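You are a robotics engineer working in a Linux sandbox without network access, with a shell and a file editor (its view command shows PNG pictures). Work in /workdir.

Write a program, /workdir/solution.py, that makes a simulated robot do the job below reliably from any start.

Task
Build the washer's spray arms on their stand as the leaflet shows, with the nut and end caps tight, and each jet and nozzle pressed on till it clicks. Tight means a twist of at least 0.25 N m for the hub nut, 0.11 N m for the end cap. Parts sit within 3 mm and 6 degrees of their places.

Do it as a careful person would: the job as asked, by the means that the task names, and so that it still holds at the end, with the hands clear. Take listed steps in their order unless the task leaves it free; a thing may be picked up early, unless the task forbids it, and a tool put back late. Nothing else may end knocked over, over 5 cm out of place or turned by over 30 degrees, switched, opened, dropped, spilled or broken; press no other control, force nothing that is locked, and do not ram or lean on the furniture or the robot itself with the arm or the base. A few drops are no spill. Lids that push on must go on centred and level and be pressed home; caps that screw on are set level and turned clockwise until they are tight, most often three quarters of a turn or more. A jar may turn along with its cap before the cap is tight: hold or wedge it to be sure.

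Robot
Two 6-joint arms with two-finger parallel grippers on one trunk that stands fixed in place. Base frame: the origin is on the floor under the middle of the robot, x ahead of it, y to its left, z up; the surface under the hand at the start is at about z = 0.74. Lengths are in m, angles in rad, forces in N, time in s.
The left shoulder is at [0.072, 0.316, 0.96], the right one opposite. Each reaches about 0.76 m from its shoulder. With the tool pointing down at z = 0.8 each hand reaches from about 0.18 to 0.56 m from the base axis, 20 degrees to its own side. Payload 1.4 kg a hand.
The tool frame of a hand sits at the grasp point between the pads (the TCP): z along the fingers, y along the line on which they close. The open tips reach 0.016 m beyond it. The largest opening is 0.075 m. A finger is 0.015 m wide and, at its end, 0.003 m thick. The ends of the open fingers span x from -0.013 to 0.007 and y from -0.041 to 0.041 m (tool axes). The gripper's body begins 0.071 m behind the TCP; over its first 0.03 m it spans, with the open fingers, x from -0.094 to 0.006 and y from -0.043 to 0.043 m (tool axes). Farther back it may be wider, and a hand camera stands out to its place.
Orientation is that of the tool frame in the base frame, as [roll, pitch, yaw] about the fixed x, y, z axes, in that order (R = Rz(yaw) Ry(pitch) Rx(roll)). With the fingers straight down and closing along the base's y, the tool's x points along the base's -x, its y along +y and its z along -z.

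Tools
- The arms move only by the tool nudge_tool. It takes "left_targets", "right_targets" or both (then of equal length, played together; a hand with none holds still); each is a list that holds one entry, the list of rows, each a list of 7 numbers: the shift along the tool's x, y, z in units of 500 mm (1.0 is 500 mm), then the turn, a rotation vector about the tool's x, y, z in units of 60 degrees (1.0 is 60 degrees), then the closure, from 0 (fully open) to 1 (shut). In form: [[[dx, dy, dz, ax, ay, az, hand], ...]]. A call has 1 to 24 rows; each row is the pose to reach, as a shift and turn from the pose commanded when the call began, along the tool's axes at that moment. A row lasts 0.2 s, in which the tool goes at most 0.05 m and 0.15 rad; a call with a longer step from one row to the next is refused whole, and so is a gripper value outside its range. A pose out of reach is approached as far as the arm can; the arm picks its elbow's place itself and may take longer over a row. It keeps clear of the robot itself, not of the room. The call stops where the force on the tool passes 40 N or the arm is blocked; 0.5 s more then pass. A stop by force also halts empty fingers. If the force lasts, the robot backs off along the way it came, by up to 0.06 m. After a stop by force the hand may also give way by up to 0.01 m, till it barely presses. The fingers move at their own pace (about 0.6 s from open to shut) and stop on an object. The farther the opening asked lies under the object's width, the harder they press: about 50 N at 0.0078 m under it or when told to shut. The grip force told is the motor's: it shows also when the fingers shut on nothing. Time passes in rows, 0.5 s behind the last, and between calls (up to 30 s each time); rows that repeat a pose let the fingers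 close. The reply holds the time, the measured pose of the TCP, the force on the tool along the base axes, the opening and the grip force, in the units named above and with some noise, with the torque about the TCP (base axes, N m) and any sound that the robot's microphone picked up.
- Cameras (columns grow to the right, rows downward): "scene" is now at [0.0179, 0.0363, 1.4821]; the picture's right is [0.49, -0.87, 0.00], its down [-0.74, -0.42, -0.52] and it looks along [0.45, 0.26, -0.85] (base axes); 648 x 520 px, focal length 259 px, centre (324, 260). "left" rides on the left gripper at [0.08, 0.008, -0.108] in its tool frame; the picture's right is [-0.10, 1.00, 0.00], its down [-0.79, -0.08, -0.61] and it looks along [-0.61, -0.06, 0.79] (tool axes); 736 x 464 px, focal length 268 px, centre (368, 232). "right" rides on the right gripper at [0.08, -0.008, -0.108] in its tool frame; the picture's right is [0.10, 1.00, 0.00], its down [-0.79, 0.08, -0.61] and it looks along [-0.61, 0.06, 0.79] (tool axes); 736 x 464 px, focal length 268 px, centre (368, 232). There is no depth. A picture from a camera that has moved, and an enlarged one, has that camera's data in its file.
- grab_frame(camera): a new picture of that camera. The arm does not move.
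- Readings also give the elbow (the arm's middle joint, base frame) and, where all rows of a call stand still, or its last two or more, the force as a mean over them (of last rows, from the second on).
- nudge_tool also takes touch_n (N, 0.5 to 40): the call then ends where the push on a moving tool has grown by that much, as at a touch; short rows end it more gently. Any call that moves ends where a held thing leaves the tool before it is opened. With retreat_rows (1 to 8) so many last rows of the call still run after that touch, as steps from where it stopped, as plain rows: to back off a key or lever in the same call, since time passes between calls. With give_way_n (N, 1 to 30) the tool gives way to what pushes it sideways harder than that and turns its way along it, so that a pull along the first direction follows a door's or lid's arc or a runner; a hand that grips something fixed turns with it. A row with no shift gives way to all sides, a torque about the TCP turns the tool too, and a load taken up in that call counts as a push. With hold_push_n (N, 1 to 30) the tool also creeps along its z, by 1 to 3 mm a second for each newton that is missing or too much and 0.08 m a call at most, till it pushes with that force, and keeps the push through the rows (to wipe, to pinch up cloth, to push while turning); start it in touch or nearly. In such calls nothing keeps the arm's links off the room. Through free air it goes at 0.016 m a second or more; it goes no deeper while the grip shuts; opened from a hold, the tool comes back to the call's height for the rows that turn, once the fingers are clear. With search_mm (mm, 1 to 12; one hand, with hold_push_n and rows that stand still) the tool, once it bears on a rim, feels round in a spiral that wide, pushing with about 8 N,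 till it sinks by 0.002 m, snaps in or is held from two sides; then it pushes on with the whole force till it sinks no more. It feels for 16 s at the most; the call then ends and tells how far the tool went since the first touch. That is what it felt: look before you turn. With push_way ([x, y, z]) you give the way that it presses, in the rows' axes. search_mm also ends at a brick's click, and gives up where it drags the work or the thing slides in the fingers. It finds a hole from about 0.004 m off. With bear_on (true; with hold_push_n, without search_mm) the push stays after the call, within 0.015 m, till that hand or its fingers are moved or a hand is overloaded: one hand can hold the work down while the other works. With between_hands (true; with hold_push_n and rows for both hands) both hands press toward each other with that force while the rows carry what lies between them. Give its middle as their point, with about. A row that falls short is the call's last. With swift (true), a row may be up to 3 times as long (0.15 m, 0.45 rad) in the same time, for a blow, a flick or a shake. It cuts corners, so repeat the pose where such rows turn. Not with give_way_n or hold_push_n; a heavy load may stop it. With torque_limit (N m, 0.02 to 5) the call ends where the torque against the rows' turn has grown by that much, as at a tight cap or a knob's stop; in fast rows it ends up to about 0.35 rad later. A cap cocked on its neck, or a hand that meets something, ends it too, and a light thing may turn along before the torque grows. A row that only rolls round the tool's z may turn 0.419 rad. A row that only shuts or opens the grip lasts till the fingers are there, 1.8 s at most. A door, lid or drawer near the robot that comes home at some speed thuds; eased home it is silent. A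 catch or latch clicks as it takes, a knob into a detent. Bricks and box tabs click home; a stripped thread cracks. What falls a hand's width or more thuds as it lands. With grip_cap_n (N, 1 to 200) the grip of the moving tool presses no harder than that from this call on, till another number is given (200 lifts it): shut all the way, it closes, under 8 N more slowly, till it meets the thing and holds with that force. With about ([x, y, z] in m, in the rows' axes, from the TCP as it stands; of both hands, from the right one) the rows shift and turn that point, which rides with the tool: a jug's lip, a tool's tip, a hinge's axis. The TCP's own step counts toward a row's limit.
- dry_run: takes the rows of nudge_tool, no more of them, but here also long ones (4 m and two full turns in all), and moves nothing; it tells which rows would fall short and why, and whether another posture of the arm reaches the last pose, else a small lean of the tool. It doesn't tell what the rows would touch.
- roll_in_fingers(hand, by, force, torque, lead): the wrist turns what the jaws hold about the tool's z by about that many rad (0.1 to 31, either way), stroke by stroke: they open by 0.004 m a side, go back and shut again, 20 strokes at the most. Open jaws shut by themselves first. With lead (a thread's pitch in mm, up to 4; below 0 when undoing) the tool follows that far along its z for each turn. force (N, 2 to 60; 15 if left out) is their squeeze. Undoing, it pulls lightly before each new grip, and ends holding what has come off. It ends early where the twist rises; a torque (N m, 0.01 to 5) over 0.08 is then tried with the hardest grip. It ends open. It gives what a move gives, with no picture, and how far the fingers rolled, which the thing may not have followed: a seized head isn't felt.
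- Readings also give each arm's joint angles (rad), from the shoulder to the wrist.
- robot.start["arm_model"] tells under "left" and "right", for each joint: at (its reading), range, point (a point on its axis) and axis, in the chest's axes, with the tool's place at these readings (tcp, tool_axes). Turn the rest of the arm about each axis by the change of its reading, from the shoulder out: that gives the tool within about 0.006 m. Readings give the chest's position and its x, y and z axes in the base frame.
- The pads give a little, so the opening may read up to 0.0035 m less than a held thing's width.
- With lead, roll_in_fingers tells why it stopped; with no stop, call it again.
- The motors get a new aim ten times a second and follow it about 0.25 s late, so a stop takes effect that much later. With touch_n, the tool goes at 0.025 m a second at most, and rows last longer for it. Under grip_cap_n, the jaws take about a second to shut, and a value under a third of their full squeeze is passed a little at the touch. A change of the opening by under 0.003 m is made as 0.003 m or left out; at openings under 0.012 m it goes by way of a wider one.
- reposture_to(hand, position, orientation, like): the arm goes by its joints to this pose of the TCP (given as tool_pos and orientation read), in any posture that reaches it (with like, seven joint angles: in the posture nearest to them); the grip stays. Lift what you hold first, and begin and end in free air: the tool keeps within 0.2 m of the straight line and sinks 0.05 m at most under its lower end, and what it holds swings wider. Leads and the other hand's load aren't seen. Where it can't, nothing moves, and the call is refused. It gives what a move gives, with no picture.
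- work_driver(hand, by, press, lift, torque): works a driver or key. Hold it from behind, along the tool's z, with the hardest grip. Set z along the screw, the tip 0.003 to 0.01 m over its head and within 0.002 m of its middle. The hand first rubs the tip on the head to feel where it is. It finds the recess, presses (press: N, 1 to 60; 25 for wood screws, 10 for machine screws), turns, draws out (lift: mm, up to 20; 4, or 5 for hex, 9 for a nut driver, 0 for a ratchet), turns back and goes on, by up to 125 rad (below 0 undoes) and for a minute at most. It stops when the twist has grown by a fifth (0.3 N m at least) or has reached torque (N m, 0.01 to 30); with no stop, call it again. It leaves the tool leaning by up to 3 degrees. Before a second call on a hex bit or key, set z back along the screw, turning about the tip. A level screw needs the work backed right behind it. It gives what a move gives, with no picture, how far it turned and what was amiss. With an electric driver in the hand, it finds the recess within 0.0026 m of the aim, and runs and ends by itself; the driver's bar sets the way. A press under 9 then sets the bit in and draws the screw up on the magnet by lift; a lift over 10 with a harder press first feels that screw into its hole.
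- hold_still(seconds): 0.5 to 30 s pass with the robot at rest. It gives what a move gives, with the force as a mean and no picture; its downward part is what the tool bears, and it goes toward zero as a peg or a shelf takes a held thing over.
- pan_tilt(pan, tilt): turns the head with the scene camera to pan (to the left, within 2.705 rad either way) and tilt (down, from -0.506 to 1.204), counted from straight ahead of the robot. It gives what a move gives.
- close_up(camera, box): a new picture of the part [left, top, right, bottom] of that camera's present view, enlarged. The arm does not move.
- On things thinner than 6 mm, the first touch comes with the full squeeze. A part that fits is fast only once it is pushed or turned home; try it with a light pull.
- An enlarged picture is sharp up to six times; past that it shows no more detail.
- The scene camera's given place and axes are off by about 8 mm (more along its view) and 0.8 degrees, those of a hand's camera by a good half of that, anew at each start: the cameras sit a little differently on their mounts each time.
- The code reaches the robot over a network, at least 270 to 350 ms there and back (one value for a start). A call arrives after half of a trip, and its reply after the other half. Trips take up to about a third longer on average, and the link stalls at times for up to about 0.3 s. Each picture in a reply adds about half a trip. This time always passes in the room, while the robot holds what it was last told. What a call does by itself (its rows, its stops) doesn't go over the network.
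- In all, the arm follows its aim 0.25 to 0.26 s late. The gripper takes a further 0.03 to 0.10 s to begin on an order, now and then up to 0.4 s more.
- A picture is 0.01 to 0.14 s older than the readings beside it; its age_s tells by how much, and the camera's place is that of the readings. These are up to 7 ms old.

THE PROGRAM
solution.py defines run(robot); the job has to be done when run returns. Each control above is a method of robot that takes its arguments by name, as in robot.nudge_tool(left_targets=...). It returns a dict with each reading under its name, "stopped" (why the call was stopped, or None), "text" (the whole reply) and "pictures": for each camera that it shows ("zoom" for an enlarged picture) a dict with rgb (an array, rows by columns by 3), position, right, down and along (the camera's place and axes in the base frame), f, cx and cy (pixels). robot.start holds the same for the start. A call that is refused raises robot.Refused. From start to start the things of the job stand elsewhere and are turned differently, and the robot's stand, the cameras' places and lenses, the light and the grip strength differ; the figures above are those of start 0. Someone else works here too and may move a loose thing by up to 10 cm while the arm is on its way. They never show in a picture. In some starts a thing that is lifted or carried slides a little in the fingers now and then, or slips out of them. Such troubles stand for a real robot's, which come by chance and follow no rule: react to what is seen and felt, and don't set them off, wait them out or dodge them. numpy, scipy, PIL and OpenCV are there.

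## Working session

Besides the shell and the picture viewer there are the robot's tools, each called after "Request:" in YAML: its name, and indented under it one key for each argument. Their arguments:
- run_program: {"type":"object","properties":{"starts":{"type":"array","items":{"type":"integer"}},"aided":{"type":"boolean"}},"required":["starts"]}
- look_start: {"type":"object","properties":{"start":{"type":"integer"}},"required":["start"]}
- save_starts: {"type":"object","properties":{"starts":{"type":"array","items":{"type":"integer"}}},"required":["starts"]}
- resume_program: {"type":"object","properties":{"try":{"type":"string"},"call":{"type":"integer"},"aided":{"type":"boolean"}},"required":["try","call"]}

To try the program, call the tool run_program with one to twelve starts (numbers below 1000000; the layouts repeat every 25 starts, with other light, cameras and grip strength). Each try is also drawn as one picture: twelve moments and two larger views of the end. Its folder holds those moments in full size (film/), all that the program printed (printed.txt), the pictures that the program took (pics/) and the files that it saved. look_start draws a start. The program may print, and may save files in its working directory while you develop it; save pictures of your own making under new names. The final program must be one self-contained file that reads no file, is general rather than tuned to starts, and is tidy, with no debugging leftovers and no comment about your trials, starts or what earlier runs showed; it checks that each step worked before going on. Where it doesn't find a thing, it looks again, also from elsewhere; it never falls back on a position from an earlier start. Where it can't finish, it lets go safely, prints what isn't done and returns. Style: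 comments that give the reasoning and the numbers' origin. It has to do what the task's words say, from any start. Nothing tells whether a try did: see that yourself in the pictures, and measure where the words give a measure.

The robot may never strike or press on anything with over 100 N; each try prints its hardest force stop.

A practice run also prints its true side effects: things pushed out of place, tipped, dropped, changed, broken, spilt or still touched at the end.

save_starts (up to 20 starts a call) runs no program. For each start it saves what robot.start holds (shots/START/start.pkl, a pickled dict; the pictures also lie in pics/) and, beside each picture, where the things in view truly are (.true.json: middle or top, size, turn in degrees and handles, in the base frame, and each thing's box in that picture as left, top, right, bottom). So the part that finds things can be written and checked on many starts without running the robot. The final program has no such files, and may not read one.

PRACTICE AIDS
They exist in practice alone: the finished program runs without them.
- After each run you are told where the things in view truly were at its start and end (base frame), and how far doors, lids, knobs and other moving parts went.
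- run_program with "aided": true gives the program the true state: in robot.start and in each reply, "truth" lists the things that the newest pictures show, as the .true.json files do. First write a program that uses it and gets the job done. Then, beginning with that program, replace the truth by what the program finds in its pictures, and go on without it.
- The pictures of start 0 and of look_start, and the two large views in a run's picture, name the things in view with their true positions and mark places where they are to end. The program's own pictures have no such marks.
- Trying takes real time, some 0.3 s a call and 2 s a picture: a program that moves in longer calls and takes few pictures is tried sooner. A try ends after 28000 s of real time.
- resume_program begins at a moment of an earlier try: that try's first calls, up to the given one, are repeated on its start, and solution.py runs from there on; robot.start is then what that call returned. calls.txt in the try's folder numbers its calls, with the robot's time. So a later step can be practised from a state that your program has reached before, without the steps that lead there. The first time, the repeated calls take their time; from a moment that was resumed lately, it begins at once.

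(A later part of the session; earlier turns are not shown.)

```bash
cd /workdir/src; cat a_geo.py b_vis.py
```

```text
import itertools

import cv2
import numpy as np
from scipy.spatial import ConvexHull
from scipy.spatial.transform import Rotation

MM, DEG = 1e-3, np.pi / 180
UP = np.array([0., 0., 1.])
TABLE = 0.74


class Trouble(Exception):
    """A step did not work out; the caller looks again and retries, or gives up."""


class OutOfReach(Trouble):
    """No hand can close on a part where it lies."""


# ---------------------------------------------------------------- geometry

def turn(axis, angle):
    """Rotation matrices about x, y or z (0, 1, 2); the angle may be an array."""
    i, j = (axis + 1) % 3, (axis + 2) % 3
    R = np.zeros(np.shape(angle) + (3, 3))
    R[..., axis, axis] = 1
    R[..., i, i] = R[..., j, j] = np.cos(angle)
    R[..., j, i] = np.sin(angle)
    R[..., i, j] = -np.sin(angle)
    return R


def rx(angle): return turn(0, angle)
def ry(angle): return turn(1, angle)
def rz(angle): return turn(2, angle)
def rotm(vector): return Rotation.from_rotvec(vector).as_matrix()
def rotvec(R): return Rotation.from_matrix(R).as_rotvec()
def norm(v): return np.linalg.norm(v, axis=-1)
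def unit(v): return v / np.maximum(norm(v), 1e-12)[..., None]
def angle_between(a, b): return np.arccos(np.clip(np.sum(unit(a) * unit(b), -1), -1, 1))
def heading_of(v): return np.arctan2(v[..., 1], v[..., 0])


def pose(R=np.eye(3), p=(0, 0, 0)):
    """4 x 4 poses from rotations and positions, which may be stacks."""
    T = np.zeros(np.broadcast_shapes(np.shape(R)[:-2], np.shape(p)[:-1]) + (4, 4))
    T[..., :3, :3], T[..., :3, 3], T[..., 3, 3] = R, p, 1
    return T


def inv(T):
    R = np.swapaxes(T[..., :3, :3], -1, -2)
    return pose(R, -(R @ T[..., :3, 3:])[..., 0])


def apply(T, X):
    """Points carried by one pose, or rows of points by a stack of poses."""
    origin = T[:3, 3] if T.ndim == 2 else T[..., None, :3, 3]
    return np.asarray(X) @ np.swapaxes(T[..., :3, :3], -1, -2) + origin


def shift(T, d): return pose(T[..., :3, :3], T[..., :3, 3] + d)
def moved(T, x): return pose(rotm(x[3:]) @ T[:3, :3], T[:3, 3] + x[:3])
def diff(T, T0): return np.r_[T[:3, 3] - T0[:3, 3], rotvec(T[:3, :3] @ T0[:3, :3].T)]
def blend(A, B, s): return moved(A, s * diff(B, A))


def steps(A, B, length, angle):
    """Poses from behind A up to B, in steps no longer than these."""
    d = diff(B, A)
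    n = int(max(norm(d[:3]) / length, norm(d[3:]) / angle)) + 1
    return [moved(A, d * (i + 1) / n) for i in range(n)]


def stiffness(R, shifts, turns):
    """Weight matrix of a pose that is known to these spreads along the axes R."""
    W = np.kron(np.eye(2), R)
    return W @ np.diag(np.r_[np.ones(3) * shifts, np.ones(3) * turns] ** -2.) @ W.T

from a_geo import *
# ---------------------------------------------------------------- shapes

CREASE, OUTLINE, HOLE = range(3)


class Solid:
    """A convex piece. Its edges show as the outline, and where it folds by more than `crease`."""

    def __init__(self, points, crease=0.5, weight=1.):
        hull = ConvexHull(points)
        self.points, self.weight = points[hull.vertices], weight
        self.planes = np.unique(hull.equations.round(6), axis=0)
        normals = hull.equations[:, :3]
        face, corner = np.divmod(np.arange(3 * len(normals)), 3)
        other = hull.neighbors.ravel()
        fold = angle_between(normals[face], normals[other])
        keep = (face < other) & (fold > 2e-3)
        face, corner = face[keep], corner[keep]
        self.a, self.b = (points[hull.simplices[face, (corner + k) % 3]] for k in (1, 2))
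        self.n1, self.n2, self.sharp = normals[face], normals[other[keep]], fold[keep] > crease

    def edges(self, eye):
        """Both ends, the outward direction and the sort of each edge that faces the eye."""
        f1, f2 = (np.sum((eye - self.a) * n, 1) > 0 for n in (self.n1, self.n2))
        k = (f1 != f2) | (f1 & f2 & self.sharp)
        return self.a[k], self.b[k], (self.n1 + self.n2)[k], np.where(f1 != f2, OUTLINE, CREASE)[k]

    def hides(self, X, eye):
        """Which lines of sight pass through the piece (shrunk by 0.2 mm, to spare its own skin)."""
        near = X @ self.planes[:, :3].T + self.planes[:, 3] + 0.2 * MM
        far = self.planes[:, :3] @ eye + self.planes[:, 3] + 0.2 * MM
        t = near / np.where(np.abs(near - far) < 1e-12, 1e-12, near - far)
        enter = np.where(near > 0, np.where(far > 0, 2, t), 0).max(1)
        leave = np.where((far > 0) & (near <= 0), t, 1).min(1)
        return enter < leave


class Hole:
    """The rim of a hole in a level face that looks up (facing 1) or down (-1).
    A blind hole is darker than the face."""

    def __init__(self, points, facing=1, weight=2., blind=True):
        self.points, self.facing, self.weight, self.sort = points, facing, weight, HOLE if blind else CREASE

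    def edges(self, eye):
        a, b = self.points, np.roll(self.points, -1, 0)
        k = unit(eye - a)[:, 2] * self.facing > 0.15
        return a[k], b[k], (a.mean(0) - (a + b) / 2)[k], np.full(k.sum(), self.sort)

    def hides(self, X, eye):
        return np.zeros(len(X), bool)


# The builders take millimetres.
def circle(r, z, x=0., n=32):
    a = np.arange(n) * 2 * np.pi / n
    return np.c_[x + r * np.cos(a), r * np.sin(a), np.full(n, z)] * MM


def oblong(a, b, z, r=0.):
    """A rectangle of half sides a and b, its corners rounded by r."""
    t = np.linspace(0, np.pi / 2, 6 if r else 1)
    return np.vstack([np.c_[sx * (a - r) + r * np.cos(t + k * np.pi / 2),
                            sy * (b - r) + r * np.sin(t + k * np.pi / 2), np.full(len(t), z)]
                      for k, (sx, sy) in enumerate(((1, 1), (-1, 1), (-1, -1), (1, -1)))]) * MM


def lathe(*profile, x=0., n=32, **looks):
    return Solid(np.vstack([circle(r, z, x, n) for r, z in profile]), **looks)


def stack(*layers, **looks):
    return Solid(np.vstack(layers), **looks)


# ---------------------------------------------------------------- pictures

def camera_pose(picture):
    axes = np.c_[picture['right'], picture['down'], picture['along']]
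    return pose(rotm(rotvec(axes)), picture['position'])


class View:
    """A picture with its camera's pose, and the shapes known to stand in the way."""

    def __init__(self, image, f, centre, T, hiders=(), valid=None):
        self.image, self.f, self.centre, self.T = image, f, np.asarray(centre), T
        self.hiders, self.size = list(hiders), np.array(image.shape[1::-1])
        self.valid = np.ones(image.shape[:2], np.uint8) if valid is None else valid

    @classmethod
    def of(cls, picture, T, hiders=()):
        image = cv2.GaussianBlur(np.asarray(picture['rgb'], np.float32), (0, 0), 0.7)
        return cls(image, picture['f'], (picture['cx'] - 0.5, picture['cy'] - 0.5), T, hiders)

    @property
    def eye(self):
        return self.T[:3, 3]

    def project(self, X):
        c = apply(inv(self.T), X)
        return c[..., :2] / np.maximum(c[..., 2:], 1e-3) * self.f + self.centre

    def ray(self, uv):
        uv = (np.asarray(uv, float) - self.centre) / self.f
        return np.concatenate([uv, np.ones_like(uv[..., :1])], -1) @ self.T[:3, :3].T

    def on_level(self, uv, z):
        d = self.ray(uv)
        return self.eye + d * (z - self.eye[2]) / d[..., 2:]

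    def shows(self, uv):
        inside = np.all((uv > 2) & (uv < self.size - 3), -1)
        u, v = np.moveaxis(np.clip(uv, 0, self.size - 1).astype(int), -1, 0)
        return inside & (self.valid[v, u] > 0)

    def patch(self, X, half, grain):
        """What a camera at the same place would show if aimed at X, with `grain` metres a pixel."""
        along = unit(X - self.eye)
        down = unit(np.cross(along, self.T[:3, 0]))
        R = np.c_[np.cross(down, along), down, along]
        f, n = norm(X - self.eye) / grain, 2 * int(half / grain) + 1
        lens = lambda f, c: np.array([[f, 0, c[0]], [0, f, c[1]], [0, 0, 1]])
        H = lens(self.f, self.centre) @ self.T[:3, :3].T @ R @ np.linalg.inv(lens(f, (n // 2, n // 2)))
        smooth = cv2.GaussianBlur(self.image, (0, 0), 0.55 * self.f / f / (along @ self.T[:3, 2]))
        flags = cv2.INTER_LINEAR | cv2.WARP_INVERSE_MAP
        image = cv2.warpPerspective(smooth, H, (n, n), flags=flags, borderMode=cv2.BORDER_REPLICATE)
        valid = cv2.erode(cv2.warpPerspective(self.valid, H, (n, n), flags=flags), np.ones((5, 5)))
        return View(image, f, (n // 2, n // 2), pose(R, self.eye), self.hiders, valid)


def sample(image, uv):
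    m = uv.astype(np.float32).reshape(-1, uv.shape[-2], 2)
    out = cv2.remap(image, m[..., 0], m[..., 1], cv2.INTER_LINEAR, borderMode=cv2.BORDER_REPLICATE)
    return out.reshape(uv.shape[:-1] + image.shape[2:])


def visible_edges(shape, T, view, count):
    """Points spread over the edges that the view should show: on the shape, in the picture,
    the outward normal there, and the sort of edge."""
    eye = apply(inv(T), view.eye)
    edges = [piece.edges(eye) for piece in shape]
    owner = np.repeat(np.arange(len(shape)), [len(e[0]) for e in edges])
    a, b, out, sort = (np.concatenate(column) for column in zip(*edges))
    if not len(a):
        return a, a[:, :2], a[:, :2], sort
    seen = norm(np.cross(b - a, unit(a - eye))) / norm(a - eye)
    length = np.r_[0, np.cumsum(seen * np.array([piece.weight for piece in shape])[owner])]
    at = (np.arange(count) + 0.5) / count * length[-1]
    k = np.searchsorted(length, at) - 1
    X = a[k] + (b - a)[k] * ((at - length[k]) / np.diff(length)[k])[:, None]
    W = apply(T, X)
    uv = view.project(W)
    along, outward = (view.project(apply(T, X + 1e-4 * unit(d[k]))) - uv for d in (b - a, out))
    normal = unit(along[:, ::-1] * [1, -1])
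    normal[np.sum(normal * outward, 1) < 0] *= -1
    ok = view.shows(uv) & ((W - view.eye) @ view.T[:3, 2] > 0.02)
    for i, piece in enumerate(shape):
        test = ok & (owner[k] != i)
        ok[test] = ~piece.hides(X[test], eye)
    for other, place in view.hiders:
        there, from_there = apply(inv(place), W), apply(inv(place), view.eye)
        for piece in other:
            ok[ok] = ~piece.hides(there[ok], from_there)
    return X[ok], uv[ok], normal[ok], sort[k][ok]


def gradient(image):
    return [cv2.Sobel(image, cv2.CV_32F, *d, scale=1 / 8) for d in ((1, 0), (0, 1))]


class Search:
    """Slides a shape's edges over a patch and rates how well their directions agree with the
    picture's, from 0 for chance to 1. Contrast counts only up to a few grey levels a pixel,
    so dim edges weigh as much as highlights. `tint` mixes the colours so that the part is
    brighter than its ground; then its outline has a known sign, as the rim of a hole has."""

    def __init__(self, patch, tint=None, floor=1.5):
        self.patch, self.tinted = patch, tint is not None
        gx, gy = gradient(patch.image)
        power = (gx * gx + gy * gy).mean(2) + floor ** 2
        fields = [((gx * gx - gy * gy).mean(2) / power, 2 * (gx * gy).mean(2) / power)]
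        for mix in (tint if self.tinted else (0, 0, 0), (1 / 3,) * 3):
            x, y = gx @ np.float32(mix), gy @ np.float32(mix)
            size = -np.sqrt(x * x + y * y + floor ** 2)
            fields.append((x / size, y / size))
        self.fields = [np.dstack(f) * patch.valid[..., None] for f in fields]

    def map(self, shape, T, reach, count=160):
        """The rating for each shift by up to `reach` pixels."""
        _, uv, normal, sort = visible_edges(shape, T, self.patch, count)
        if not self.tinted:
            sort = np.where(sort == OUTLINE, CREASE, sort)
        doubled = np.c_[normal[:, 0] ** 2 - normal[:, 1] ** 2, 2 * normal.prod(1)]
        weights = np.where(sort[:, None] == CREASE, doubled, normal).astype(np.float32)
        fields = [np.pad(f, ((reach,) * 2, (reach,) * 2, (0, 0))) for f in self.fields]
        n = 2 * reach + 1
        total = np.zeros((n, n), np.float32)
        for (u, v), w, s in zip(np.rint(uv).astype(int), weights, sort):
            total += fields[s][v:v + n, u:u + n] @ w
        return total / max(len(uv), count / 8)

    def best(self, shape, T, reach):
        """The best rating within `reach` metres across the line of sight, and its pose."""
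        view, middle = self.patch, T[:3, 3]
        distance = norm(middle - view.eye)
        pixels = int(reach * view.f / distance)
        rating = self.map(shape, T, pixels)
        v, u = np.unravel_index(rating.argmax(), rating.shape)
        ray = unit(view.ray(view.project(middle) + [u - pixels, v - pixels]))
        return rating.max(), pose(T[:3, :3], view.eye + distance * ray)


def nearest_edges(view, uv, normal, sort, reach, tint):
    """The sharpest edge within `reach` pixels across each point, nearer ones preferred;
    and its strength in grey levels a pixel."""
    step = max(0.5, reach / 16)
    d = np.arange(-reach - 2 * step, reach + 2.01 * step, step)
    line = uv[:, None] + d[:, None] * normal[:, None]
    aside = max(1, step) * normal[:, None, ::-1] * [-1, 1]
    profile = sum(sample(view.image, line + k * aside) for k in (-1, 0, 1)) / 3
    drop = (profile[:, :-2] - profile[:, 2:]) / 2 / min(step, 1.5)
    slope = norm(drop) / np.sqrt(3)
    slope[sort == HOLE] = np.maximum(drop[sort == HOLE].mean(2), 0)
    if tint is not None:
        slope[sort == OUTLINE] = np.maximum(drop[sort == OUTLINE] @ tint, 0)
    d, mid = d[2:-2], slope[:, 1:-1]
    peak = (mid >= slope[:, :-2]) & (mid > slope[:, 2:])
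    k = np.where(peak, np.sqrt(mid) * np.exp(-0.7 * (d / reach) ** 2), 0).argmax(1)
    rows = np.arange(len(k))
    left, top, right = (slope[rows, k + i] for i in range(3))
    fine = np.clip(0.5 * (left - right) / np.minimum(left - 2 * top + right, -1e-6), -0.5, 0.5)
    return uv + (d[k] + step * fine)[:, None] * normal, np.where(peak[rows, k], top, 0)


def refine(views, shape, T, expected, prior, reaches, tint=None, count=300):
    """Pulls the pose on to the pictures' edges, with an ever shorter reach (Gauss-Newton,
    with outliers weighed down). Gives the pose, the share of edge points met, and the
    pose's weight matrix."""
    H, share = prior, 0.
    for reach in reaches:
        found = []
        for view in views:
            X, uv, normal, sort = visible_edges(shape, T, view, count)
            if len(X) >= 8:
                pixels = max(2., reach * view.f / norm(apply(T, X.mean(0)) - view.eye))
                at, slope = nearest_edges(view, uv, normal, sort, pixels, tint)
                found.append((view, X, at, normal, np.clip(slope - 0.5, 0, 1), pixels))
        for tolerance in (0.6, 0.4, 0.25, 0.18) if found else ():
            H, pull, met = prior.copy(), -prior @ diff(T, expected), []
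            for view, X, at, normal, trust, pixels in found:
                W = apply(T, X)
                miss = np.sum((at - view.project(W)) * normal, 1)
                c = apply(inv(view.T), W)
                g = np.c_[normal, -np.sum(normal * c[:, :2], 1) / c[:, 2]] * view.f / c[:, 2:]
                g = g @ view.T[:3, :3].T
                J = np.c_[g, np.cross(W - T[:3, 3], g)]
                scale = max(0.5, pixels * tolerance)
                # Neighbouring points err alike, so a picture counts as 40 points at most.
                w = trust / (1 + (miss / scale) ** 2) ** 2 / scale ** 2 * min(1, 40 / len(miss))
                H += J.T @ (J * w[:, None])
                pull += J.T @ (miss * w)
                met.append((np.abs(miss) < max(1., 0.3 * pixels)) & (trust > 0.3))
            T, share = moved(T, np.linalg.solve(H, pull)), np.concatenate(met).mean()
    return T, share, H
```

```bash
cd /workdir/src; cat c_parts.py d_arm.py
```

```text
from b_vis import *
# ---------------------------------------------------------------- the kit
# Sizes are in mm, as measured in close-ups. A part's origin is the middle of its underside,
# z is its axis, and x runs along an arm or along the stand's plate.

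class Kind:
    def __init__(self, name, shape, width, height, bite, tint=None, length=None, kg=0.):
        self.name, self.shape, self.tint, self.kg = name, shape, tint, kg
        self.width, self.height = width * MM, height * MM     # where the fingers take it
        self.bite = bite * MM                                 # fingertips above its underside
        self.round = length is None
        self.radius = (width if self.round else length) / 2 * MM
        self.most_tilt = np.pi if self.round else 35 * DEG     # past that the camera meets an arm's end
        self.reversible = name in ('bearing ring', 'spacer', 'thrust washer')
        self.convincing = 0.62 if self.round else 0.4
        self.edge_count = 240 if self.round else 800
        self.points = np.vstack([piece.points for piece in shape])
        along = np.linspace(-1, 1, 15) * self.radius
        self.skin = self.points[::3] if self.round else np.array(
            [(x, y * self.width / 2, z * self.height) for x in along for y in (-1, 1) for z in (0, 1)])


def blade(root, root_width, tip, tip_width, height, side):
    """One wing of a spray arm: tapered, round at its end, its edges filleted by 3 mm."""
    a, layers = np.linspace(-np.pi / 2, np.pi / 2, 10), []
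    for z, inset in ((0, 3), (0.9, 0.9), (3, 0), (height - 3, 0), (height - 0.9, 0.9), (height, 3)):
        r, w = tip_width / 2 - inset, root_width / 2 - inset
        layers += [np.c_[tip - tip_width / 2 + r * np.cos(a), r * np.sin(a), np.full(len(a), z)],
                   [[root, w, z], [root, -w, z]]]
    return Solid(np.vstack(layers) * [side, 1, 1] * MM, crease=2, weight=0.4)


def spout(x, r, bore, foot, top):
    """A nipple or a threaded neck on an arm."""
    return [lathe((r, foot), (r, top - 1.2), (r - 1.2, top), x=x, n=20, crease=2),
            Hole(circle(bore, top, x, 20), weight=4)]


def plug(r):
    """A jet or a nozzle: a chamfered top with a small bore, and the socket underneath."""
    return [lathe((r, 0), (r, 14.6), (r - 2, 18)), Hole(circle(1.75, 18, n=16)),
            Hole(circle(r - 2.9 if r > 9 else r - 2.3, 0), -1, weight=1)]


def hoop(r, bore, height):
    return [lathe((r, 0), (r, height)), Hole(circle(bore, height), 1, 1, False), Hole(circle(bore, 0), -1, 1, False)]


JET_X, NECK_X, NOZZLE_X = (-98, -52, 52, 98), (-152, 152), (-120, -63, 63, 120)
BLUE, RED, GREEN, GOLD, DARK = (-.6, 0, .6), (.6, -.3, -.3), (-.6, .9, -.3), (.4, .2, -.6), (-1 / 3,) * 3

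STAND = Kind('stand', [
    stack(oblong(100, 70, 3.5, 15), oblong(100, 70, 13.2, 15), oblong(99, 69, 14.2, 14), crease=2),
    lathe((25.2, 14.2), (25.2, 39.4)),
    stack(oblong(14, 9, 40), oblong(14, 9, 97.3), oblong(11.6, 6.6, 101.4), crease=1.2),
    lathe((4.9, 101.4), (4.9, 121), (3.6, 123), n=20, crease=2)], 18, 101, 44, length=245)
RING = Kind('bearing ring', hoop(26, 18, 8.6), 52, 8.6, 1.)
SPACER = Kind('spacer', hoop(23, 18, 19), 46, 19, 4., GREEN)
WASHER = Kind('thrust washer', hoop(18, 5.7, 4), 36, 4, -1.5, GOLD)
NUT = Kind('hub nut', [lathe((19, 6), (19, 18.7), (17.8, 20)), lathe((10, 0), (10, 6)),
                       Hole(circle(5.3, 20), weight=3), Hole(circle(5.3, 0), -1, weight=3)], 38, 20, 5.)
CAP = Kind('end cap', [lathe((14.1, 0), (14.1, 15.7), (12.8, 18.6), crease=0.8),
                       Hole(circle(10.5, 0), -1, weight=1)], 28, 18.6, 4.)
JET = Kind('jet', plug(9.5), 19, 18, 3.5, BLUE)
NOZZLE = Kind('nozzle', plug(7.6), 15.2, 18, 3.5, RED)
WASH_ARM = Kind('wash arm', sum(
    [spout(x, 5, 2.4, 20, 28) for x in JET_X] + [spout(x, 9.3, 7, 20, 30.3) for x in NECK_X],
    [stack(oblong(24, 24, 0), oblong(24, 24, 20)), Hole(oblong(14.5, 9.6, 20), blind=False),
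     blade(24, 38, 170, 31, 20, 1), blade(24, 38, 170, 31, 20, -1)]), 48, 20, 4., length=340, kg=0.3)
RINSE_ARM = Kind('rinse arm', sum(
    [spout(x, 4, 1.9, 14, 22) for x in NOZZLE_X],
    [stack(oblong(22, 22, 0), oblong(22, 22, 14)), Hole(oblong(9.6, 14.6, 14), blind=False),
     blade(22, 24.5, 135, 20, 14, 1), blade(22, 24.5, 135, 20, 14, -1)]), 44, 14, 2.5, length=270, kg=0.15)

from c_parts import *
# ---------------------------------------------------------------- the arms
# Link lengths and ranges are those of robot.start["arm_model"]. Angles are kept in one
# convention for both arms: yaw, shoulder, elbow, wrist pitch, wrist yaw, roll.

SIDES = {'left': 1, 'right': -1}
UPPER_ARM, FOREARM, KINK = 0.264, np.hypot(0.245, 0.06), np.arctan2(0.06, 0.245)
LOWEST = np.array([-2.583, -1.536, 0.035, -1.536, -1.536, -2.059])
HIGHEST = np.array([3.019, 2.059, 3.054, 1.536, 1.536, 2.059])


def shoulder(side):
    return np.array([0.06, 0.3 * side, 0.96])


def forward(side, q):
    """The tool's pose by the drawing, with a point on each joint's axis and these axes."""
    R, p, points, axes = np.eye(3), shoulder(side), [], []
    for link, axis, angle in (((0, 0, 0), 2, q[0]), ((0.02, 0, 0), 1, q[1]),
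                              ((0, 0, UPPER_ARM), 1, q[2] - np.pi / 2), ((0.245, 0, 0.06), 1, q[3]),
                              ((0.074, 0, 0), 2, -q[4]), ((0, 0, 0), 0, q[5])):
        p = p + R @ link
        points.append(p)
        axes.append(R[:, axis])
        R = R @ turn(axis, angle)
    axes[4] = -axes[4]
    return pose(R @ ry(np.pi / 2), p + R @ [0.1663, 0, -0.044]), np.array(points), np.array(axes)


def inverse(side, T):
    """Joint angles for a pose or a stack of poses; NaN where the arm is too short."""
    R = T[..., :3, :3]
    wrist = T[..., :3, 3] - 0.1663 * R[..., 2] - 0.044 * R[..., 0] - shoulder(side)
    yaw = heading_of(wrist)
    M = rz(-yaw) @ R @ ry(-np.pi / 2)
    swing, pitch = -np.arcsin(np.clip(M[..., 1, 0], -1, 1)), np.arctan2(-M[..., 2, 0], M[..., 0, 0])
    N = rz(swing) @ ry(-pitch) @ M
    r, z = norm(wrist[..., :2]) - 0.02 - 0.074 * np.cos(pitch), wrist[..., 2] + 0.074 * np.sin(pitch)
    cos = (r * r + z * z - UPPER_ARM ** 2 - FOREARM ** 2) / (2 * UPPER_ARM * FOREARM)
    bend = np.where(np.abs(cos) <= 1, np.arccos(np.clip(cos, -1, 1)), np.nan)
    lean = np.arctan2(r, z) - np.arctan2(FOREARM * np.sin(bend), UPPER_ARM + FOREARM * np.cos(bend))
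    return np.stack([yaw, lean, bend + KINK, pitch - lean - bend - KINK + np.pi / 2, swing,
                     np.arctan2(N[..., 2, 1], N[..., 1, 1])], -1)


def leeway(side, q):
    """The angle left to the nearest stop, or to a straight elbow."""
    u = q * [-side, 1, 1, 1, 1, 1]
    left = np.minimum(np.minimum(u - LOWEST, HIGHEST - u).min(-1), q[..., 2] - KINK)
    return np.nan_to_num(left, nan=-1.)


def jacobian(side, q, point):
    _, points, axes = forward(side, q)
    return np.vstack([np.cross(axes, point - points).T, axes.T])


def weight_torques(side, q):
    """Rough torques of the links' own weight; the joints sag and rub in proportion."""
    T, P, axes = forward(side, q)
    torque = np.zeros(6)
    for middle, kg, n in (((P[1] + P[2]) / 2, 1.5, 2), ((P[2] + P[3]) / 2, 1., 3), (P[4], 0.6, 4),
                          (apply(T, [-0.04, 0, -0.1]), 0.8, 6)):
        torque[:n] += np.sum(axes[:n] * np.cross(middle - P[:n], -9.81 * kg * UP), 1)
    return torque


def pointing(heading, tilt=0.):
    """The tool's axes with the fingers `tilt` out from straight down toward `heading`.
    They close across the heading, and the camera is on the side they come from."""
    return rz(heading) @ ry(-np.asarray(tilt)) @ np.diag([-1., 1, -1])


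# A finger from its tip to its root: z, its span in x, its thickness (mm, tool axes).
FINGER = ((16, -7, 7, 3), (-20, -40, 7.5, 9), (-62, -100, 8, 22))
TIP = np.array([0, 0, 0.016])
OPEN = 0.075


def finger_shapes(width, margin=1.5):
    return [Solid(np.array([[x, side * (width / MM / 2 + y), z + margin] for z, back, front, thick in FINGER
                            for x in (back - margin, front + margin) for y in (-margin / 3, thick + margin)]) * MM)
            for side in (1, -1)]


class Arm:
    """One arm. `q` holds the motors' readings, `T` the tool's true pose as calibrated."""

    # What parts the readings from the truth, and the spread expected of each: joint offsets,
    # the camera's mount, the arm's mount, sag per N m, and backlash.
    OFFSET, MOUNT, BASE, SAG, BACKLASH = (slice(6 * i, 6 * i + 6) for i in range(5))
    SPREAD = np.r_[[.035] * 6, .005, .004, .006, [.006] * 3, [.01] * 3, .012, .012, 1e-4,
                   1e-5, .001, .001, [.005] * 3, [.001] * 6]
    USUAL = np.r_[np.zeros(24), np.array([.14, 0, 0, .08, .15, .1]) * DEG]
    # A moving joint trails its command by about this much, because of its friction, and
    # comes to rest at random within about SCATTER of that.
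    TRAIL = np.array([.45, .7, 1.05, 1.35, .95, .7]) * DEG
    TRAIL_PER_NM = np.array([0, .09, 0, 0, 0, 0]) * DEG
    STIFFNESS = np.array([80, 80, 80, 20, 10, 10])      # N m a rad, from force and lag under load
    SCATTER = np.array([.12, .35, .3, .4, .2, .2]) * DEG

    def __init__(self, robot, hand):
        self.robot, self.hand, self.side = robot, hand, SIDES[hand]
        self.errors, self.sightings, self.friction = self.USUAL.copy(), [], np.ones(6)
        self.q, self.play = inverse(self.side, self.reading(robot.start)), np.zeros(6)
        self.mount = inv(self.reading(robot.start)) @ camera_pose(robot.start['pictures'][hand])
        self.whole = robot.start['pictures'][hand]
        self.closure, self.held, self.parked = 0., None, False
        self.take(robot.start)
        self.restate()

    def reading(self, reply):
        R = Rotation.from_euler('xyz', reply[self.hand + '_orientation']).as_matrix()
        return pose(R, reply[self.hand + '_tool_pos'])

    def note_pose(self, T):
        q = inverse(self.side, T)
        if not np.isnan(q).any():
            # Each gear lies on the side of its backlash that it was last driven to.
            self.q, self.play = q, np.clip(self.play + (q - self.q) / (0.15 * DEG), -1, 1)

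    def take(self, reply):
        self.reply, self.width = reply, reply[self.hand + '_grip_width']
        self.note_pose(self.reading(reply))
        return reply

    def call(self, name, **arguments):
        return self.take(getattr(self.robot, name)(**arguments))

    # -- readings and truth

    def twist(self, q, play):
        e = self.errors
        return e[self.OFFSET] + e[self.SAG] * weight_torques(self.side, q) - e[self.BACKLASH] * play

    @property
    def base(self):
        centre = pose(p=shoulder(self.side))
        return moved(centre, self.errors[self.BASE]) @ inv(centre)

    @property
    def lens(self):
        return moved(self.mount, self.errors[self.MOUNT])

    def true_pose(self, q, play):
        return self.base @ forward(self.side, q + self.twist(q, play))[0]

    @property
    def T(self):
        return self.true_pose(self.q, self.play)

    def roughly(self, T):
        """Motor angles for a stack of true poses, leaving out sag and backlash."""
        return inverse(self.side, inv(self.base) @ T) - self.errors[self.OFFSET]

    def angles(self, T):
        q = self.roughly(T)
        if leeway(self.side, q) < 0.02:
            raise Trouble('out of reach')
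        play = np.clip(self.play + (q - self.q) / (0.3 * DEG), -1, 1)
        return q + self.errors[self.OFFSET] - self.twist(q, play)

    # -- moving

    def restate(self, q=None):
        """Rows count from the last command, which no reply tells; this sets it anew."""
        self.aim = self.q if q is None else q
        self.command = forward(self.side, self.aim)[0]
        self.call('reposture_to', hand=self.hand, position=self.command[:3, 3].tolist(),
                  orientation=Rotation.from_matrix(self.command[:3, :3]).as_euler('xyz').tolist(),
                  like=list(self.reply[self.hand + '_joint angles']))

    def relax(self):
        """Takes back a command that lies beyond what the hand touches."""
        here = forward(self.side, self.q)[0]
        self.rows(steps(self.command, here, 0.015, 0.1) + [here])

    def rows(self, poses, **options):
        """Plays commanded poses. Gives whether they all ran."""
        for i in range(0, len(poses), 24):
            offsets = [diff(inv(self.command) @ P, np.eye(4)) for P in poses[i:i + 24]]
            table = [[*(d[:3] / 0.5).tolist(), *(d[3:] / (60 * DEG)).tolist(), self.closure] for d in offsets]
            reply = self.call('nudge_tool', **{self.hand + '_targets': [table]}, **options)
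            self.command = poses[i:i + 24][-1]
            self.aim = inverse(self.side, self.command)
            if reply['stopped'] or 'out of reach' in reply['text']:
                self.restate()
                return False
        return True

    def trail(self, q):
        return self.friction * (self.TRAIL + self.TRAIL_PER_NM * np.abs(weight_torques(self.side, q)))

    def droop(self, q):
        """How much the joints give under the held part's weight."""
        if self.held is None or not self.held.kind.kg:
            return 0
        return jacobian(self.side, q, forward(self.side, q)[0][:3, 3])[2] * 9.81 * self.held.kind.kg / self.STIFFNESS

    def follow(self, path, rest=2):
        """Leads the motors through these angles. Each command runs ahead of a moving joint by
        as much as friction holds it back; on a short way, by as much as it does already."""
        start, lag = self.q, self.aim - self.q - self.droop(self.q)
        at, lead, poses = start, lag, [self.command]
        for q in path:
            moves, way, trail = np.abs(q - at) > 0.12 * DEG, np.sign(q - at), self.trail(q)
            taut = (np.abs(q - start) < 2 * DEG) & (way * lag > 0.7 * trail)
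            lead, at = np.where(moves, np.where(taut, lag, way * trail), lead), np.where(moves, q, at)
            aim = at + lead + self.droop(q)
            aim[2] = max(aim[2], KINK + 2 * DEG)
            poses += steps(poses[-1], forward(self.side, aim)[0], 0.049, 0.147)
        if not self.rows(poses[1:] + poses[-1:] * rest):
            raise Trouble('the %s arm was stopped on its way' % self.hand)
        TRAILS.append((self.side, start, at, lead, self.q, len(poses), path[-3:], self.held and self.held.kind.name))  #DBG
        # Friction differs from arm to arm; each long move tells a little more of it.
        felt = np.clip(np.sign(lead) * (at + lead - self.q) / self.trail(at), 0.5, 1.5)
        self.friction *= np.where(np.abs(at - start) > 3 * DEG, felt, 1) ** 0.08

    def strain(self, goal):
        """A short move under load: the command stays as far ahead as the load has made it."""
        command = forward(self.side, self.angles(goal) + self.aim - self.q)[0]
        if not self.rows(steps(self.command, command, 0.012, 0.06) + [command]):
            raise Trouble('the %s arm was stopped under its load' % self.hand)

    def sweep(self, start, end):
        """Angles evenly from start to end, as far apart as one row can go."""
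        for n in itertools.count(1):
            path = np.linspace(start, end, n + 1)
            P = np.array([forward(self.side, q)[0] for q in path])
            E = inv(P[:-1]) @ P[1:]
            if norm(E[:, :3, 3]).max() < 0.046 and norm(rotvec(E[:, :3, :3])).max() < 0.138:
                return list(path[1:])

    def line(self, *goals, step=0.015, rest=2):
        """Straight from pose to pose."""
        poses = [self.T]
        for goal in goals:
            poses += steps(poses[-1], goal, step, 5 * step)
        self.follow([self.angles(P) for P in poses[1:]], rest)

    def settle(self, goal, point, within, free_spin=False, tries=4):
        """Brings a point of the tool over its place in `goal`. A joint that starts to move jumps
        and stops a little at random, so only the fewest and finest that will do are used.
        A lean of 1 degree counts like 0.35 mm; a round part may spin almost freely."""
        weight = np.r_[1, 1, 0.3, np.array([0.35, 0.35, 0.15 if free_spin else 0.6]) * MM / DEG]
        for _ in range(tries):
            T = self.T
            miss = weight * np.r_[apply(goal, point) - apply(T, point), diff(goal, T)[3:] * (1, 1, not free_spin)]
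            if norm(miss) < within:
                break
            J = weight[:, None] * jacobian(self.side, self.q + self.errors[self.OFFSET], apply(T, point))
            best, change = 0.8 * norm(miss) ** 2, None
            for used in map(np.array, itertools.product((False, True), repeat=6)):
                d = np.zeros(6)
                if used.any():
                    d[used] = np.linalg.lstsq(J[:, used], miss, rcond=0.01)[0]
                    d = np.sign(d) * np.maximum(np.abs(d), 1.1 * self.SCATTER)
                    cost = norm(J @ d - miss) ** 2 + np.sum((J * self.SCATTER)[:, used] ** 2)
                    if cost < best:
                        best, change = cost, d
            if change is None:
                break
            slack = self.errors[self.BACKLASH] * (np.sign(change) - self.play) * (change != 0)
            self.follow([self.q + change + slack])
            say('      settle', mmdeg(miss / weight), (change / DEG).round(2), '->', mmdeg(apply(goal, point) - apply(self.T, point)))  #DBG

    def push(self, newtons, rows=2, **options):
        """Presses straight down with this force, then lets the force go."""
        way = (self.command[:3, :3].T @ self.base[:3, :3].T @ -UP).tolist()
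        reply = self.call('nudge_tool', **{self.hand + '_targets': [[[0.] * 6 + [self.closure]] * rows]},
                          hold_push_n=newtons, push_way=way, **options)
        pressed = self.T
        self.restate()
        return reply, pressed

    def jaws(self, width, **options):
        self.closure = float(np.clip(1 - width / OPEN, 0, 1))
        self.rows([self.command], **options)

    # -- seeing

    def look(self, X=None, span=None, hiders=()):
        """A picture, enlarged so that it is `span` high at the point X."""
        box = None
        if X is not None:
            c = apply(inv(self.T @ self.lens), X)
            f, centre = self.whole['f'], (self.whole['cx'], self.whole['cy'])
            box = zoom_box(self.whole, c[:2] / c[2] * f + centre, span / c[2] * f)
        picture = snapshot(self.robot, self.hand, box)
        self.note_pose(camera_pose(picture) @ inv(self.mount))
        return View.of(picture, self.T @ self.lens, [(finger_shapes(self.width), self.T), *hiders])


def zoom_box(whole, middle, height):
    """A box of the whole picture's proportions; enlarging past six times brings nothing."""
    size = np.array(np.shape(whole['rgb'])[1::-1])
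    half = size / 2 * np.clip(height / size[1], 1 / 5.8, 1)
    middle = np.clip(middle, half, size - half)
    return [int(round(b)) for b in (*(middle - half), *(middle + half))]


def snapshot(robot, camera, box=None):
    if box is None:
        return robot.grab_frame(camera=camera)['pictures'][camera]
    return robot.close_up(camera=camera, box=box)['pictures']['zoom']
```

```bash
cd /workdir/src; cat e_plan.py f_cal.py g_find.py
```

```text
from d_arm import *
# ---------------------------------------------------------------- room for the hand

CELL, CORNER, CELLS = 0.002, np.array([-0.3, -1.0]), (700, 1100)
PLATFORM = (0.165, 0.47, 0.885)     # front, half width and top of the robot's own body


def cells(X):
    return (np.asarray(X)[..., :2] - CORNER) / CELL


class Relief:
    """The height of everything on the table, as a map. All of it stands on the table, so a
    hand that is clear somewhere can also get there from straight above."""

    MARGINS = (0.002, 0.006, 0.012, 0.024)

    def __init__(self, fixed, things):
        self.heights = fixed.copy()
        for shape, T in things:
            for piece in shape:
                if isinstance(piece, Solid):
                    X = apply(T, piece.points)
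                    corners = cv2.convexHull(np.rint(cells(X)[:, ::-1]).astype(np.int32))
                    u, v, w, h = cv2.boundingRect(corners)
                    window = self.heights[max(v, 0):v + h, max(u, 0):u + w]
                    layer = cv2.fillConvexPoly(np.zeros_like(window), corners - [max(u, 0), max(v, 0)],
                                               float(X[:, 2].max())) if window.size else 0
                    np.maximum(window, layer, out=window)
        disc = lambda r: cv2.getStructuringElement(cv2.MORPH_ELLIPSE, (2 * round(r / CELL) + 1,) * 2)
        self.widened = [cv2.dilate(self.heights, disc(r)) for r in self.MARGINS]

    def height(self, X, margin):
        """The highest thing within MARGINS[margin] of each point."""
        i, j = np.moveaxis(np.clip(np.rint(cells(X)).astype(int), 0, np.array(CELLS) - 1), -1, 0)
        return self.widened[margin][i, j]

    def gap(self, X, margin):
        """The least height of each row of points over it."""
        return (X[..., 2] - self.height(X, margin)).min(-1)


def finger_points(shut, wide):
    """Points on the fingers' edges while they go from wide to shut: near the tips, and above."""
    points = []
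    for z in (16, 11, 5, -2, -10, -20, -31, -42, -52, -62):
        back, front, thick = (np.interp(-z, [-f[0] for f in FINGER], [f[k] for f in FINGER]) for k in (1, 2, 3))
        points += [(x, side * y, z) for x in (back, front) + ((0,) if z == 16 else ()) for side in (1, -1)
                   for y in (shut / MM / 2 + 2, wide / MM / 2 + thick)]
    points = np.array(points) * MM
    return points[points[:, 2] > 0], points[points[:, 2] < 0]


# The palm, the camera on its bar, and the wrist motors, in the tool's axes.
BODY = np.array([(x, y, -68) for x in (-95, -70, -45, -22, 0) for y in (-42, -21, 0, 21, 42)]
                + [(x, y, z) for x, z in ((101, -127), (83, -107), (73, -125)) for y in (-22, 0, 22)]
                + [(x, 0, -120) for x in (15, 35, 55)]
                + [(-44 + 62 * np.cos(a), 62 * np.sin(a), z) for z in (-160, -200)
                   for a in np.arange(12) * np.pi / 6]) * MM


def forearm_points(side, q):
    """Points along the underside of the arm, from the elbow to the wrist."""
    lean, slope = q[..., 1, None], (q[..., 1] + q[..., 2] - KINK)[..., None]
    along = np.linspace(0, FOREARM, 8)
    r = 0.02 + UPPER_ARM * np.sin(lean) + along * np.sin(slope)
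    z = UPPER_ARM * np.cos(lean) + along * np.cos(slope) - 0.06
    return np.stack([r * np.cos(q[..., :1]), r * np.sin(q[..., :1]), z], -1) + shoulder(side)


def effort(arm, T, relief, shut, wide):
    """How awkward each of these poses is for the arm: infinite if out of reach or blocked,
    else growing as the joints near their stops or the hand nears something."""
    q = arm.roughly(T)
    room = leeway(arm.side, q)
    cost = np.full(len(T), np.inf)
    k = room > 0.1
    T, q, room = T[k], q[k], room[k]
    tips, fingers = (apply(T, points) for points in finger_points(shut, wide))
    body = np.concatenate([apply(T, BODY), forearm_points(arm.side, q)], 1)
    # The tips may brush what the part stands on; the rest has to stay above everything.
    blocked = (relief.gap(tips, 0) < -2.2 * MM) | (relief.gap(fingers, 0) < 2 * MM) | (relief.gap(body, 2) < 2 * MM)
    near = (1.0 * (relief.gap(tips, 1) < -2.2 * MM) + 1.0 * (relief.gap(fingers, 1) < 4 * MM)
            + 0.3 * (relief.gap(fingers, 2) < 4 * MM) + 0.7 * (relief.gap(body, 3) < 10 * MM))
    cost[k] = np.where(blocked, np.inf, 0.2 / room + near + 3 * T[:, 2, 1] ** 2)
    return cost


def in_sight(relief, eyes, X):
    """Whether nothing stands between each eye and the point X."""
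    rays = unit(eyes - X)[:, None] * np.arange(0.03, 0.13, 0.004)[:, None]
    return relief.gap(X + rays, 1) > 0


def raised(arm, T, by):
    """The pose that much higher, drawn in toward the shoulder as far as the reach demands."""
    inward = unit((shoulder(arm.side) - T[:3, 3]) * [1, 1, 0])
    options = shift(T, by * (UP + np.linspace(0, 1, 11)[:, None] * inward))
    room = leeway(arm.side, arm.roughly(options))
    enough = room >= min(0.15, leeway(arm.side, arm.roughly(T)), room.max()) - 1e-9
    return options[np.argmax(enough)]


def travel(arm, goal, relief, rest=2):
    """Up, across by the joints, and down; as low as is safe, so that a part that slips out
    does not fall far."""
    hand = np.vstack(finger_points(arm.width, arm.width) + (BODY,))
    load = np.zeros((0, 3)) if arm.held is None else apply(arm.held.grip, arm.held.kind.skin)
    start, base, twist = arm.T, arm.base, arm.twist(arm.q, 0)
    lifts = (0, 0.02, 0.04, 0.07, 0.1, 0.14, 0.19)
    for up, down in sorted(itertools.product(lifts, lifts), key=sum):
        a, b = raised(arm, start, up), raised(arm, goal, down)
        ends = arm.roughly(np.array([a, b]))
        if leeway(arm.side, ends).min() < 0.02:
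            continue
        way = np.linspace(*ends, 4 + int(np.abs(ends[1] - ends[0]).max() / 0.03))
        T = base @ np.array([forward(arm.side, q + twist)[0] for q in way])
        points = np.concatenate([apply(T, np.vstack([hand, load])), forearm_points(arm.side, way)], 1)
        if relief.gap(points, 3).min() > 0.012:
            rise = [arm.angles(P) for P in steps(start, a, 0.03, 0.1)] if up else [arm.q]
            sink = [arm.angles(P) for P in [b] + (steps(b, goal, 0.025, 0.1) if down else [])]
            # The arm runs a quarter second late, so it waits a row at each corner.
            corner = lambda q, lift: [q] * (2 if lift else 1)
            path = rise + corner(rise[-1], up) + arm.sweep(rise[-1], sink[0]) + corner(sink[0], down) + sink[1:]
            return arm.follow(path, rest)
    raise Trouble('no free way for the %s arm' % arm.hand)


# ---------------------------------------------------------------- grips

TILTS = np.arange(-180, 180, 5) * DEG


def grip_pose(kind, tilt):
    """The tool in the part's frame, `tilt` off its axis. The pads are to cover as much of that
    axis as they can while the corners of the tips, 7 mm to each side, keep off whatever the
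    part may stand or lie on."""
    sin, cos = np.sin(tilt), np.cos(tilt)
    height = kind.bite + 7 * MM * abs(sin)
    height = kind.height / 2 if abs(cos) < 0.2 else height if cos > 0 else kind.height - height
    deep = np.sign(sin) * min(6.5 * MM * abs(sin) ** 1.5, kind.radius - 1.5 * MM - 7 * MM * abs(cos))
    R = pointing(0, tilt)
    return pose(R, [deep, 0, height] - R @ TIP)


def opening(kind, roomy):
    return min(kind.width + (0.018 if roomy else 0.009), OPEN)


def spin_level(T):
    """A round part turned about its axis so that its y is level."""
    z = T[:3, 2]
    y = unit(np.cross(UP, z)) if norm(z[:2]) > 1e-3 else np.array([0., 1, 0])
    return pose(np.c_[np.cross(y, z), y, z], T[:3, 3])


def stances(arm, kind, T, relief, spins=24, extra=None):
    """For each tilt of the grip: the least effort of holding the part where it is at T, the
    tool's pose for it, and whether the fingers may open wide there."""
    turns = np.arange(spins) * 2 * np.pi / spins if kind.round else np.array([0, np.pi])
    grips = np.array([grip_pose(kind, tilt) for tilt in TILTS])
    P = (spin_level(T) if kind.round else T) @ pose(rz(turns))[None] @ grips[:, None]
    cost = np.full((2,) + P.shape[:2], np.inf)
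    k = (P[..., 2, 2] < -np.cos(66 * DEG)) & (np.abs(P[..., 2, 1]) < (0.5 if kind.round else 0.8))
    k &= (np.abs(TILTS) <= kind.most_tilt + 1e-6)[:, None]
    if k.any():
        more = 0 if extra is None else extra(arm, P[k])
        for roomy in (0, 1):
            cost[roomy][k] = effort(arm, P[k], relief, kind.width, opening(kind, roomy)) + more + 0.6 * (1 - roomy)
    spin, rows = cost.min(0).argmin(1), np.arange(len(TILTS))
    return cost.min(0)[rows, spin], P[rows, spin], cost[:, rows, spin].argmin(0)


def viewpoints(arm, X, relief, distance=0.2):
    """Poses from which the hand's camera sees X past the fingertips, the best first."""
    toward = heading_of(X - shoulder(arm.side))
    heading, tilt, far = (a.ravel() for a in np.meshgrid(np.arange(-90, 91, 15) * DEG, np.arange(-15, 50, 10) * DEG,
                                                         distance * np.array([1, 1.2, 1.5, 2])))
    R = pointing(toward + heading, tilt)
    sight = R @ arm.lens[:3, :3] @ unit(np.array([0, -0.36, 1]))
    T = pose(R, X - sight * far[:, None] - R @ arm.lens[:3, 3])
    cost = effort(arm, T, relief, OPEN, OPEN) + 3 * far / distance + 3 * sight[:, 2] + 0.2 * np.abs(heading)
    cost += 3 * np.maximum(0, 0.35 - angle_between(sight, -UP))      # a slant shows which end is up
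    low = relief.gap(apply(T, np.vstack(finger_points(OPEN, OPEN) + (BODY,))), 3) < 0.025
    cost[low | ~in_sight(relief, apply(T, [arm.lens[:3, 3]])[:, 0], X)] = np.inf
    return [T[i] for i in np.argsort(cost) if np.isfinite(cost[i])]

from e_plan import *
# ---------------------------------------------------------------- calibration

def sight_stand(view, T, reach, swing):
    """The stand's pose in this view, if it is within `reach` and the angle `swing` of T, and the
    weight matrix of that pose; None if it is not seen well."""
    plate, grain = STAND.shape[:1], 2 * MM if reach > 0.02 else MM
    search = Search(view.patch(T[:3, 3], 0.14 + reach, grain), BLUE)
    turns = np.arange(-(swing // (3 * DEG)), swing / (3 * DEG)) * 3 * DEG
    tries = [search.best(plate, moved(T, np.r_[view.T[:3, 2] * d, UP * a]), reach)
             for a in turns for d in ((-0.02, 0, 0.02) if reach > 0.04 else (0,))]
    T0 = T  #DBG
    T = expected = max(tries, key=lambda t: t[0])[1]
    prior = stiffness(np.eye(3), 0.02, 0.06)
    T = refine([view], plate, T, expected, prior, grain * np.array([6, 4, 2.5, 1.5]), BLUE)[0]
    T, share, H = refine([view], STAND.shape, T, expected, prior, [0.003, 0.002, 0.0015], count=400)
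    say('   stand', mmdeg(diff(T, T0)), round(share, 2))  #DBG
    return (T, H) if share > 0.65 else None


def fit_errors(arm):
    """The arm's errors under which all its sightings of the stand agree."""
    for tolerance in (1e4, 100, 30, 30):
        H = np.diag(arm.SPREAD ** -2.)
        pull = H @ (arm.USUAL - arm.errors)
        for q, play, stand, relative, W in arm.sightings:
            tool = arm.true_pose(q, play)
            camera, at = tool @ arm.lens, stand[:3, 3]
            rigid = lambda R, centre: np.block([[R, np.cross(R.T, at - centre).T], [0 * R, R]])
            Jq = jacobian(arm.side, q + arm.twist(q, play), apply(inv(arm.base), at))
            J = W @ np.c_[Jq, rigid(tool[:3, :3], camera[:3, 3]), rigid(np.eye(3), shoulder(arm.side)),
                          Jq * weight_torques(arm.side, q), -Jq * play]
            miss = W @ diff(stand, camera @ relative)
            w = 1 / (1 + miss @ miss / tolerance)
            H += w * J.T @ J
            pull += w * J.T @ miss
        arm.errors += np.linalg.solve(H, pull)


def calibration_postures(arm, X, relief, count):
    """Postures as unlike each other as can be, from which the camera has X clear of the fingers."""
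    n = 20000
    draw = np.random.default_rng(0).uniform
    toward, reach = heading_of(X - shoulder(arm.side)) + draw(-0.9, 0.9, n), draw(0.2, 0.62, n)
    place = shoulder(arm.side) + np.c_[reach * np.cos(toward), reach * np.sin(toward), draw(-0.04, 0.04, n)]
    T = pose(pointing(toward + draw(-0.5, 0.5, n), draw(-20, 50, n) * DEG) @ rz(draw(-100, 100, n) * DEG), place)
    c = (inv(T @ arm.lens) @ np.r_[X, 1])[:, :3]
    near = max(0.42, norm(X - shoulder(arm.side)) - 0.2)
    T = T[(c[:, 2] > 0.15) & (norm(c) < near) & (np.abs(c[:, 0] / c[:, 2]) < 0.7) & (np.abs(c[:, 1] / c[:, 2] + 0.42) < 0.16)]
    q = arm.roughly(T)
    high = relief.gap(apply(T, np.vstack(finger_points(OPEN, OPEN) + (BODY,))), 3) > 0.04
    q = q[high & (leeway(arm.side, q) > 0.25)]
    if len(q) < count:
        raise Trouble('the %s hand cannot get a view of the stand' % arm.hand)
    chosen = [q[norm(q - q.mean(0)).argmin()]]
    while len(chosen) < count:
        chosen.append(q[norm(q[:, None] - chosen).min(1).argmax()])
    tour = [chosen.pop(0)]
    while chosen:
        tour.append(chosen.pop(int(norm(np.array(chosen) - tour[-1]).argmin())))
    return tour


def calibrate(arm, stand, relief):
    """The readings are some degrees off. Pictures of the stand from unlike postures tell how."""
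    for q in calibration_postures(arm, stand[:3, 3], relief, 10):
        travel(arm, arm.true_pose(q, 0), relief, rest=3)
        view = arm.look(stand[:3, 3] + 0.03 * UP, 0.45 if len(arm.sightings) < 3 else 0.26)
        seen = sight_stand(view, stand, *((0.07, 10 * DEG) if len(arm.sightings) < 5 else (0.02, DEG)))
        if seen:
            # Beyond the picture's own error, a posture repeats to about 0.4 mm and 0.1 degrees.
            spread = np.linalg.inv(seen[1]) + np.diag([0.4 * MM] * 3 + [0.1 * DEG] * 3) ** 2
            arm.sightings.append((arm.q, arm.play, stand, inv(view.T) @ seen[0], np.linalg.inv(np.linalg.cholesky(spread))))
            fit_errors(arm)
    say('calibrated', arm.hand, (arm.errors[:6] / DEG).round(1), mmdeg(arm.errors[6:12]), mmdeg(arm.errors[12:18]), (arm.errors[18:] / DEG).round(2))  #DBG
    if len(arm.sightings) < 5:
        raise Trouble('the %s hand did not find the stand' % arm.hand)

from f_cal import *
# ---------------------------------------------------------------- parts seen from close by

class Part:
    """A part at the pose T; `grip` is its pose in the tool while held, `seat` where it was mounted."""

    def __init__(self, kind, T):
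        self.kind, self.T, self.grip, self.seat = kind, T, None, None

    @property
    def middle(self):
        return middle(self.kind, self.T)


def middle(kind, T):
    return apply(T, [0, 0, kind.height / 2])


def resting(kind, R, X, ground):
    """The pose with the axes R that has its middle over X and its lowest point on the ground."""
    T = pose(R, X - R[:, 2] * kind.height / 2)
    return shift(T, (ground - apply(T, kind.points)[:, 2].min()) * UP)


def attitudes(kind, R):
    """The ways that a part may have come to rest: on an end, on its side, or leaning on an edge."""
    if not kind.round:
        return [rz(yaw * DEG) @ R @ rx(roll * DEG) for yaw in (-6, -3, 0, 3, 6) for roll in (-20, 0, 20)]
    leans = ((0, 1), (22, 8), (55, 10), (90, 16), (125, 10), (158, 8), (180, 1))
    return [rz(2 * np.pi * k / n) @ ry(lean * DEG) for lean, n in leans[:4 if kind.reversible else None] for k in range(n)]


def locate(view, kind, X, ground, reach, turns):
    """The rating and the pose of a part that rests within `reach` of X, turned in one of these ways."""
    grain = np.clip(kind.radius / 28, 0.35 * MM, MM)
    search = Search(view.patch(X, kind.radius + kind.height / 2 + reach, grain), kind.tint)
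    tries = sorted((search.best(kind.shape, resting(kind, R, X, ground), reach) for R in turns), key=lambda t: -t[0])
    # The readings leave the height of the ground uncertain by 3 mm.
    prior = stiffness(np.eye(3), [0.02, 0.02, 0.003], 0.15 if len(turns) > 1 else 0.03)
    found = []
    for _, T in tries[:4]:
        centre = middle(kind, T)
        level = middle(kind, resting(kind, T[:3, :3], centre, ground))[2]
        T = shift(T, view.on_level(view.project(centre), level) - centre)
        T = refine([view], kind.shape, T, T, prior, grain * np.array([5, 3, 2, 1.2]), kind.tint, kind.edge_count)[0]
        found.append((search.map(kind.shape, T, 0, kind.edge_count)[0, 0], T))
    say('      locate', kind.name, [(round(float(t[0]), 2), round(float(f[0]), 2), round(angle_between(f[1][:3, 2], UP) / DEG)) for t, f in zip(tries, found)])  #DBG
    return max(found, key=lambda f: f[0])
```

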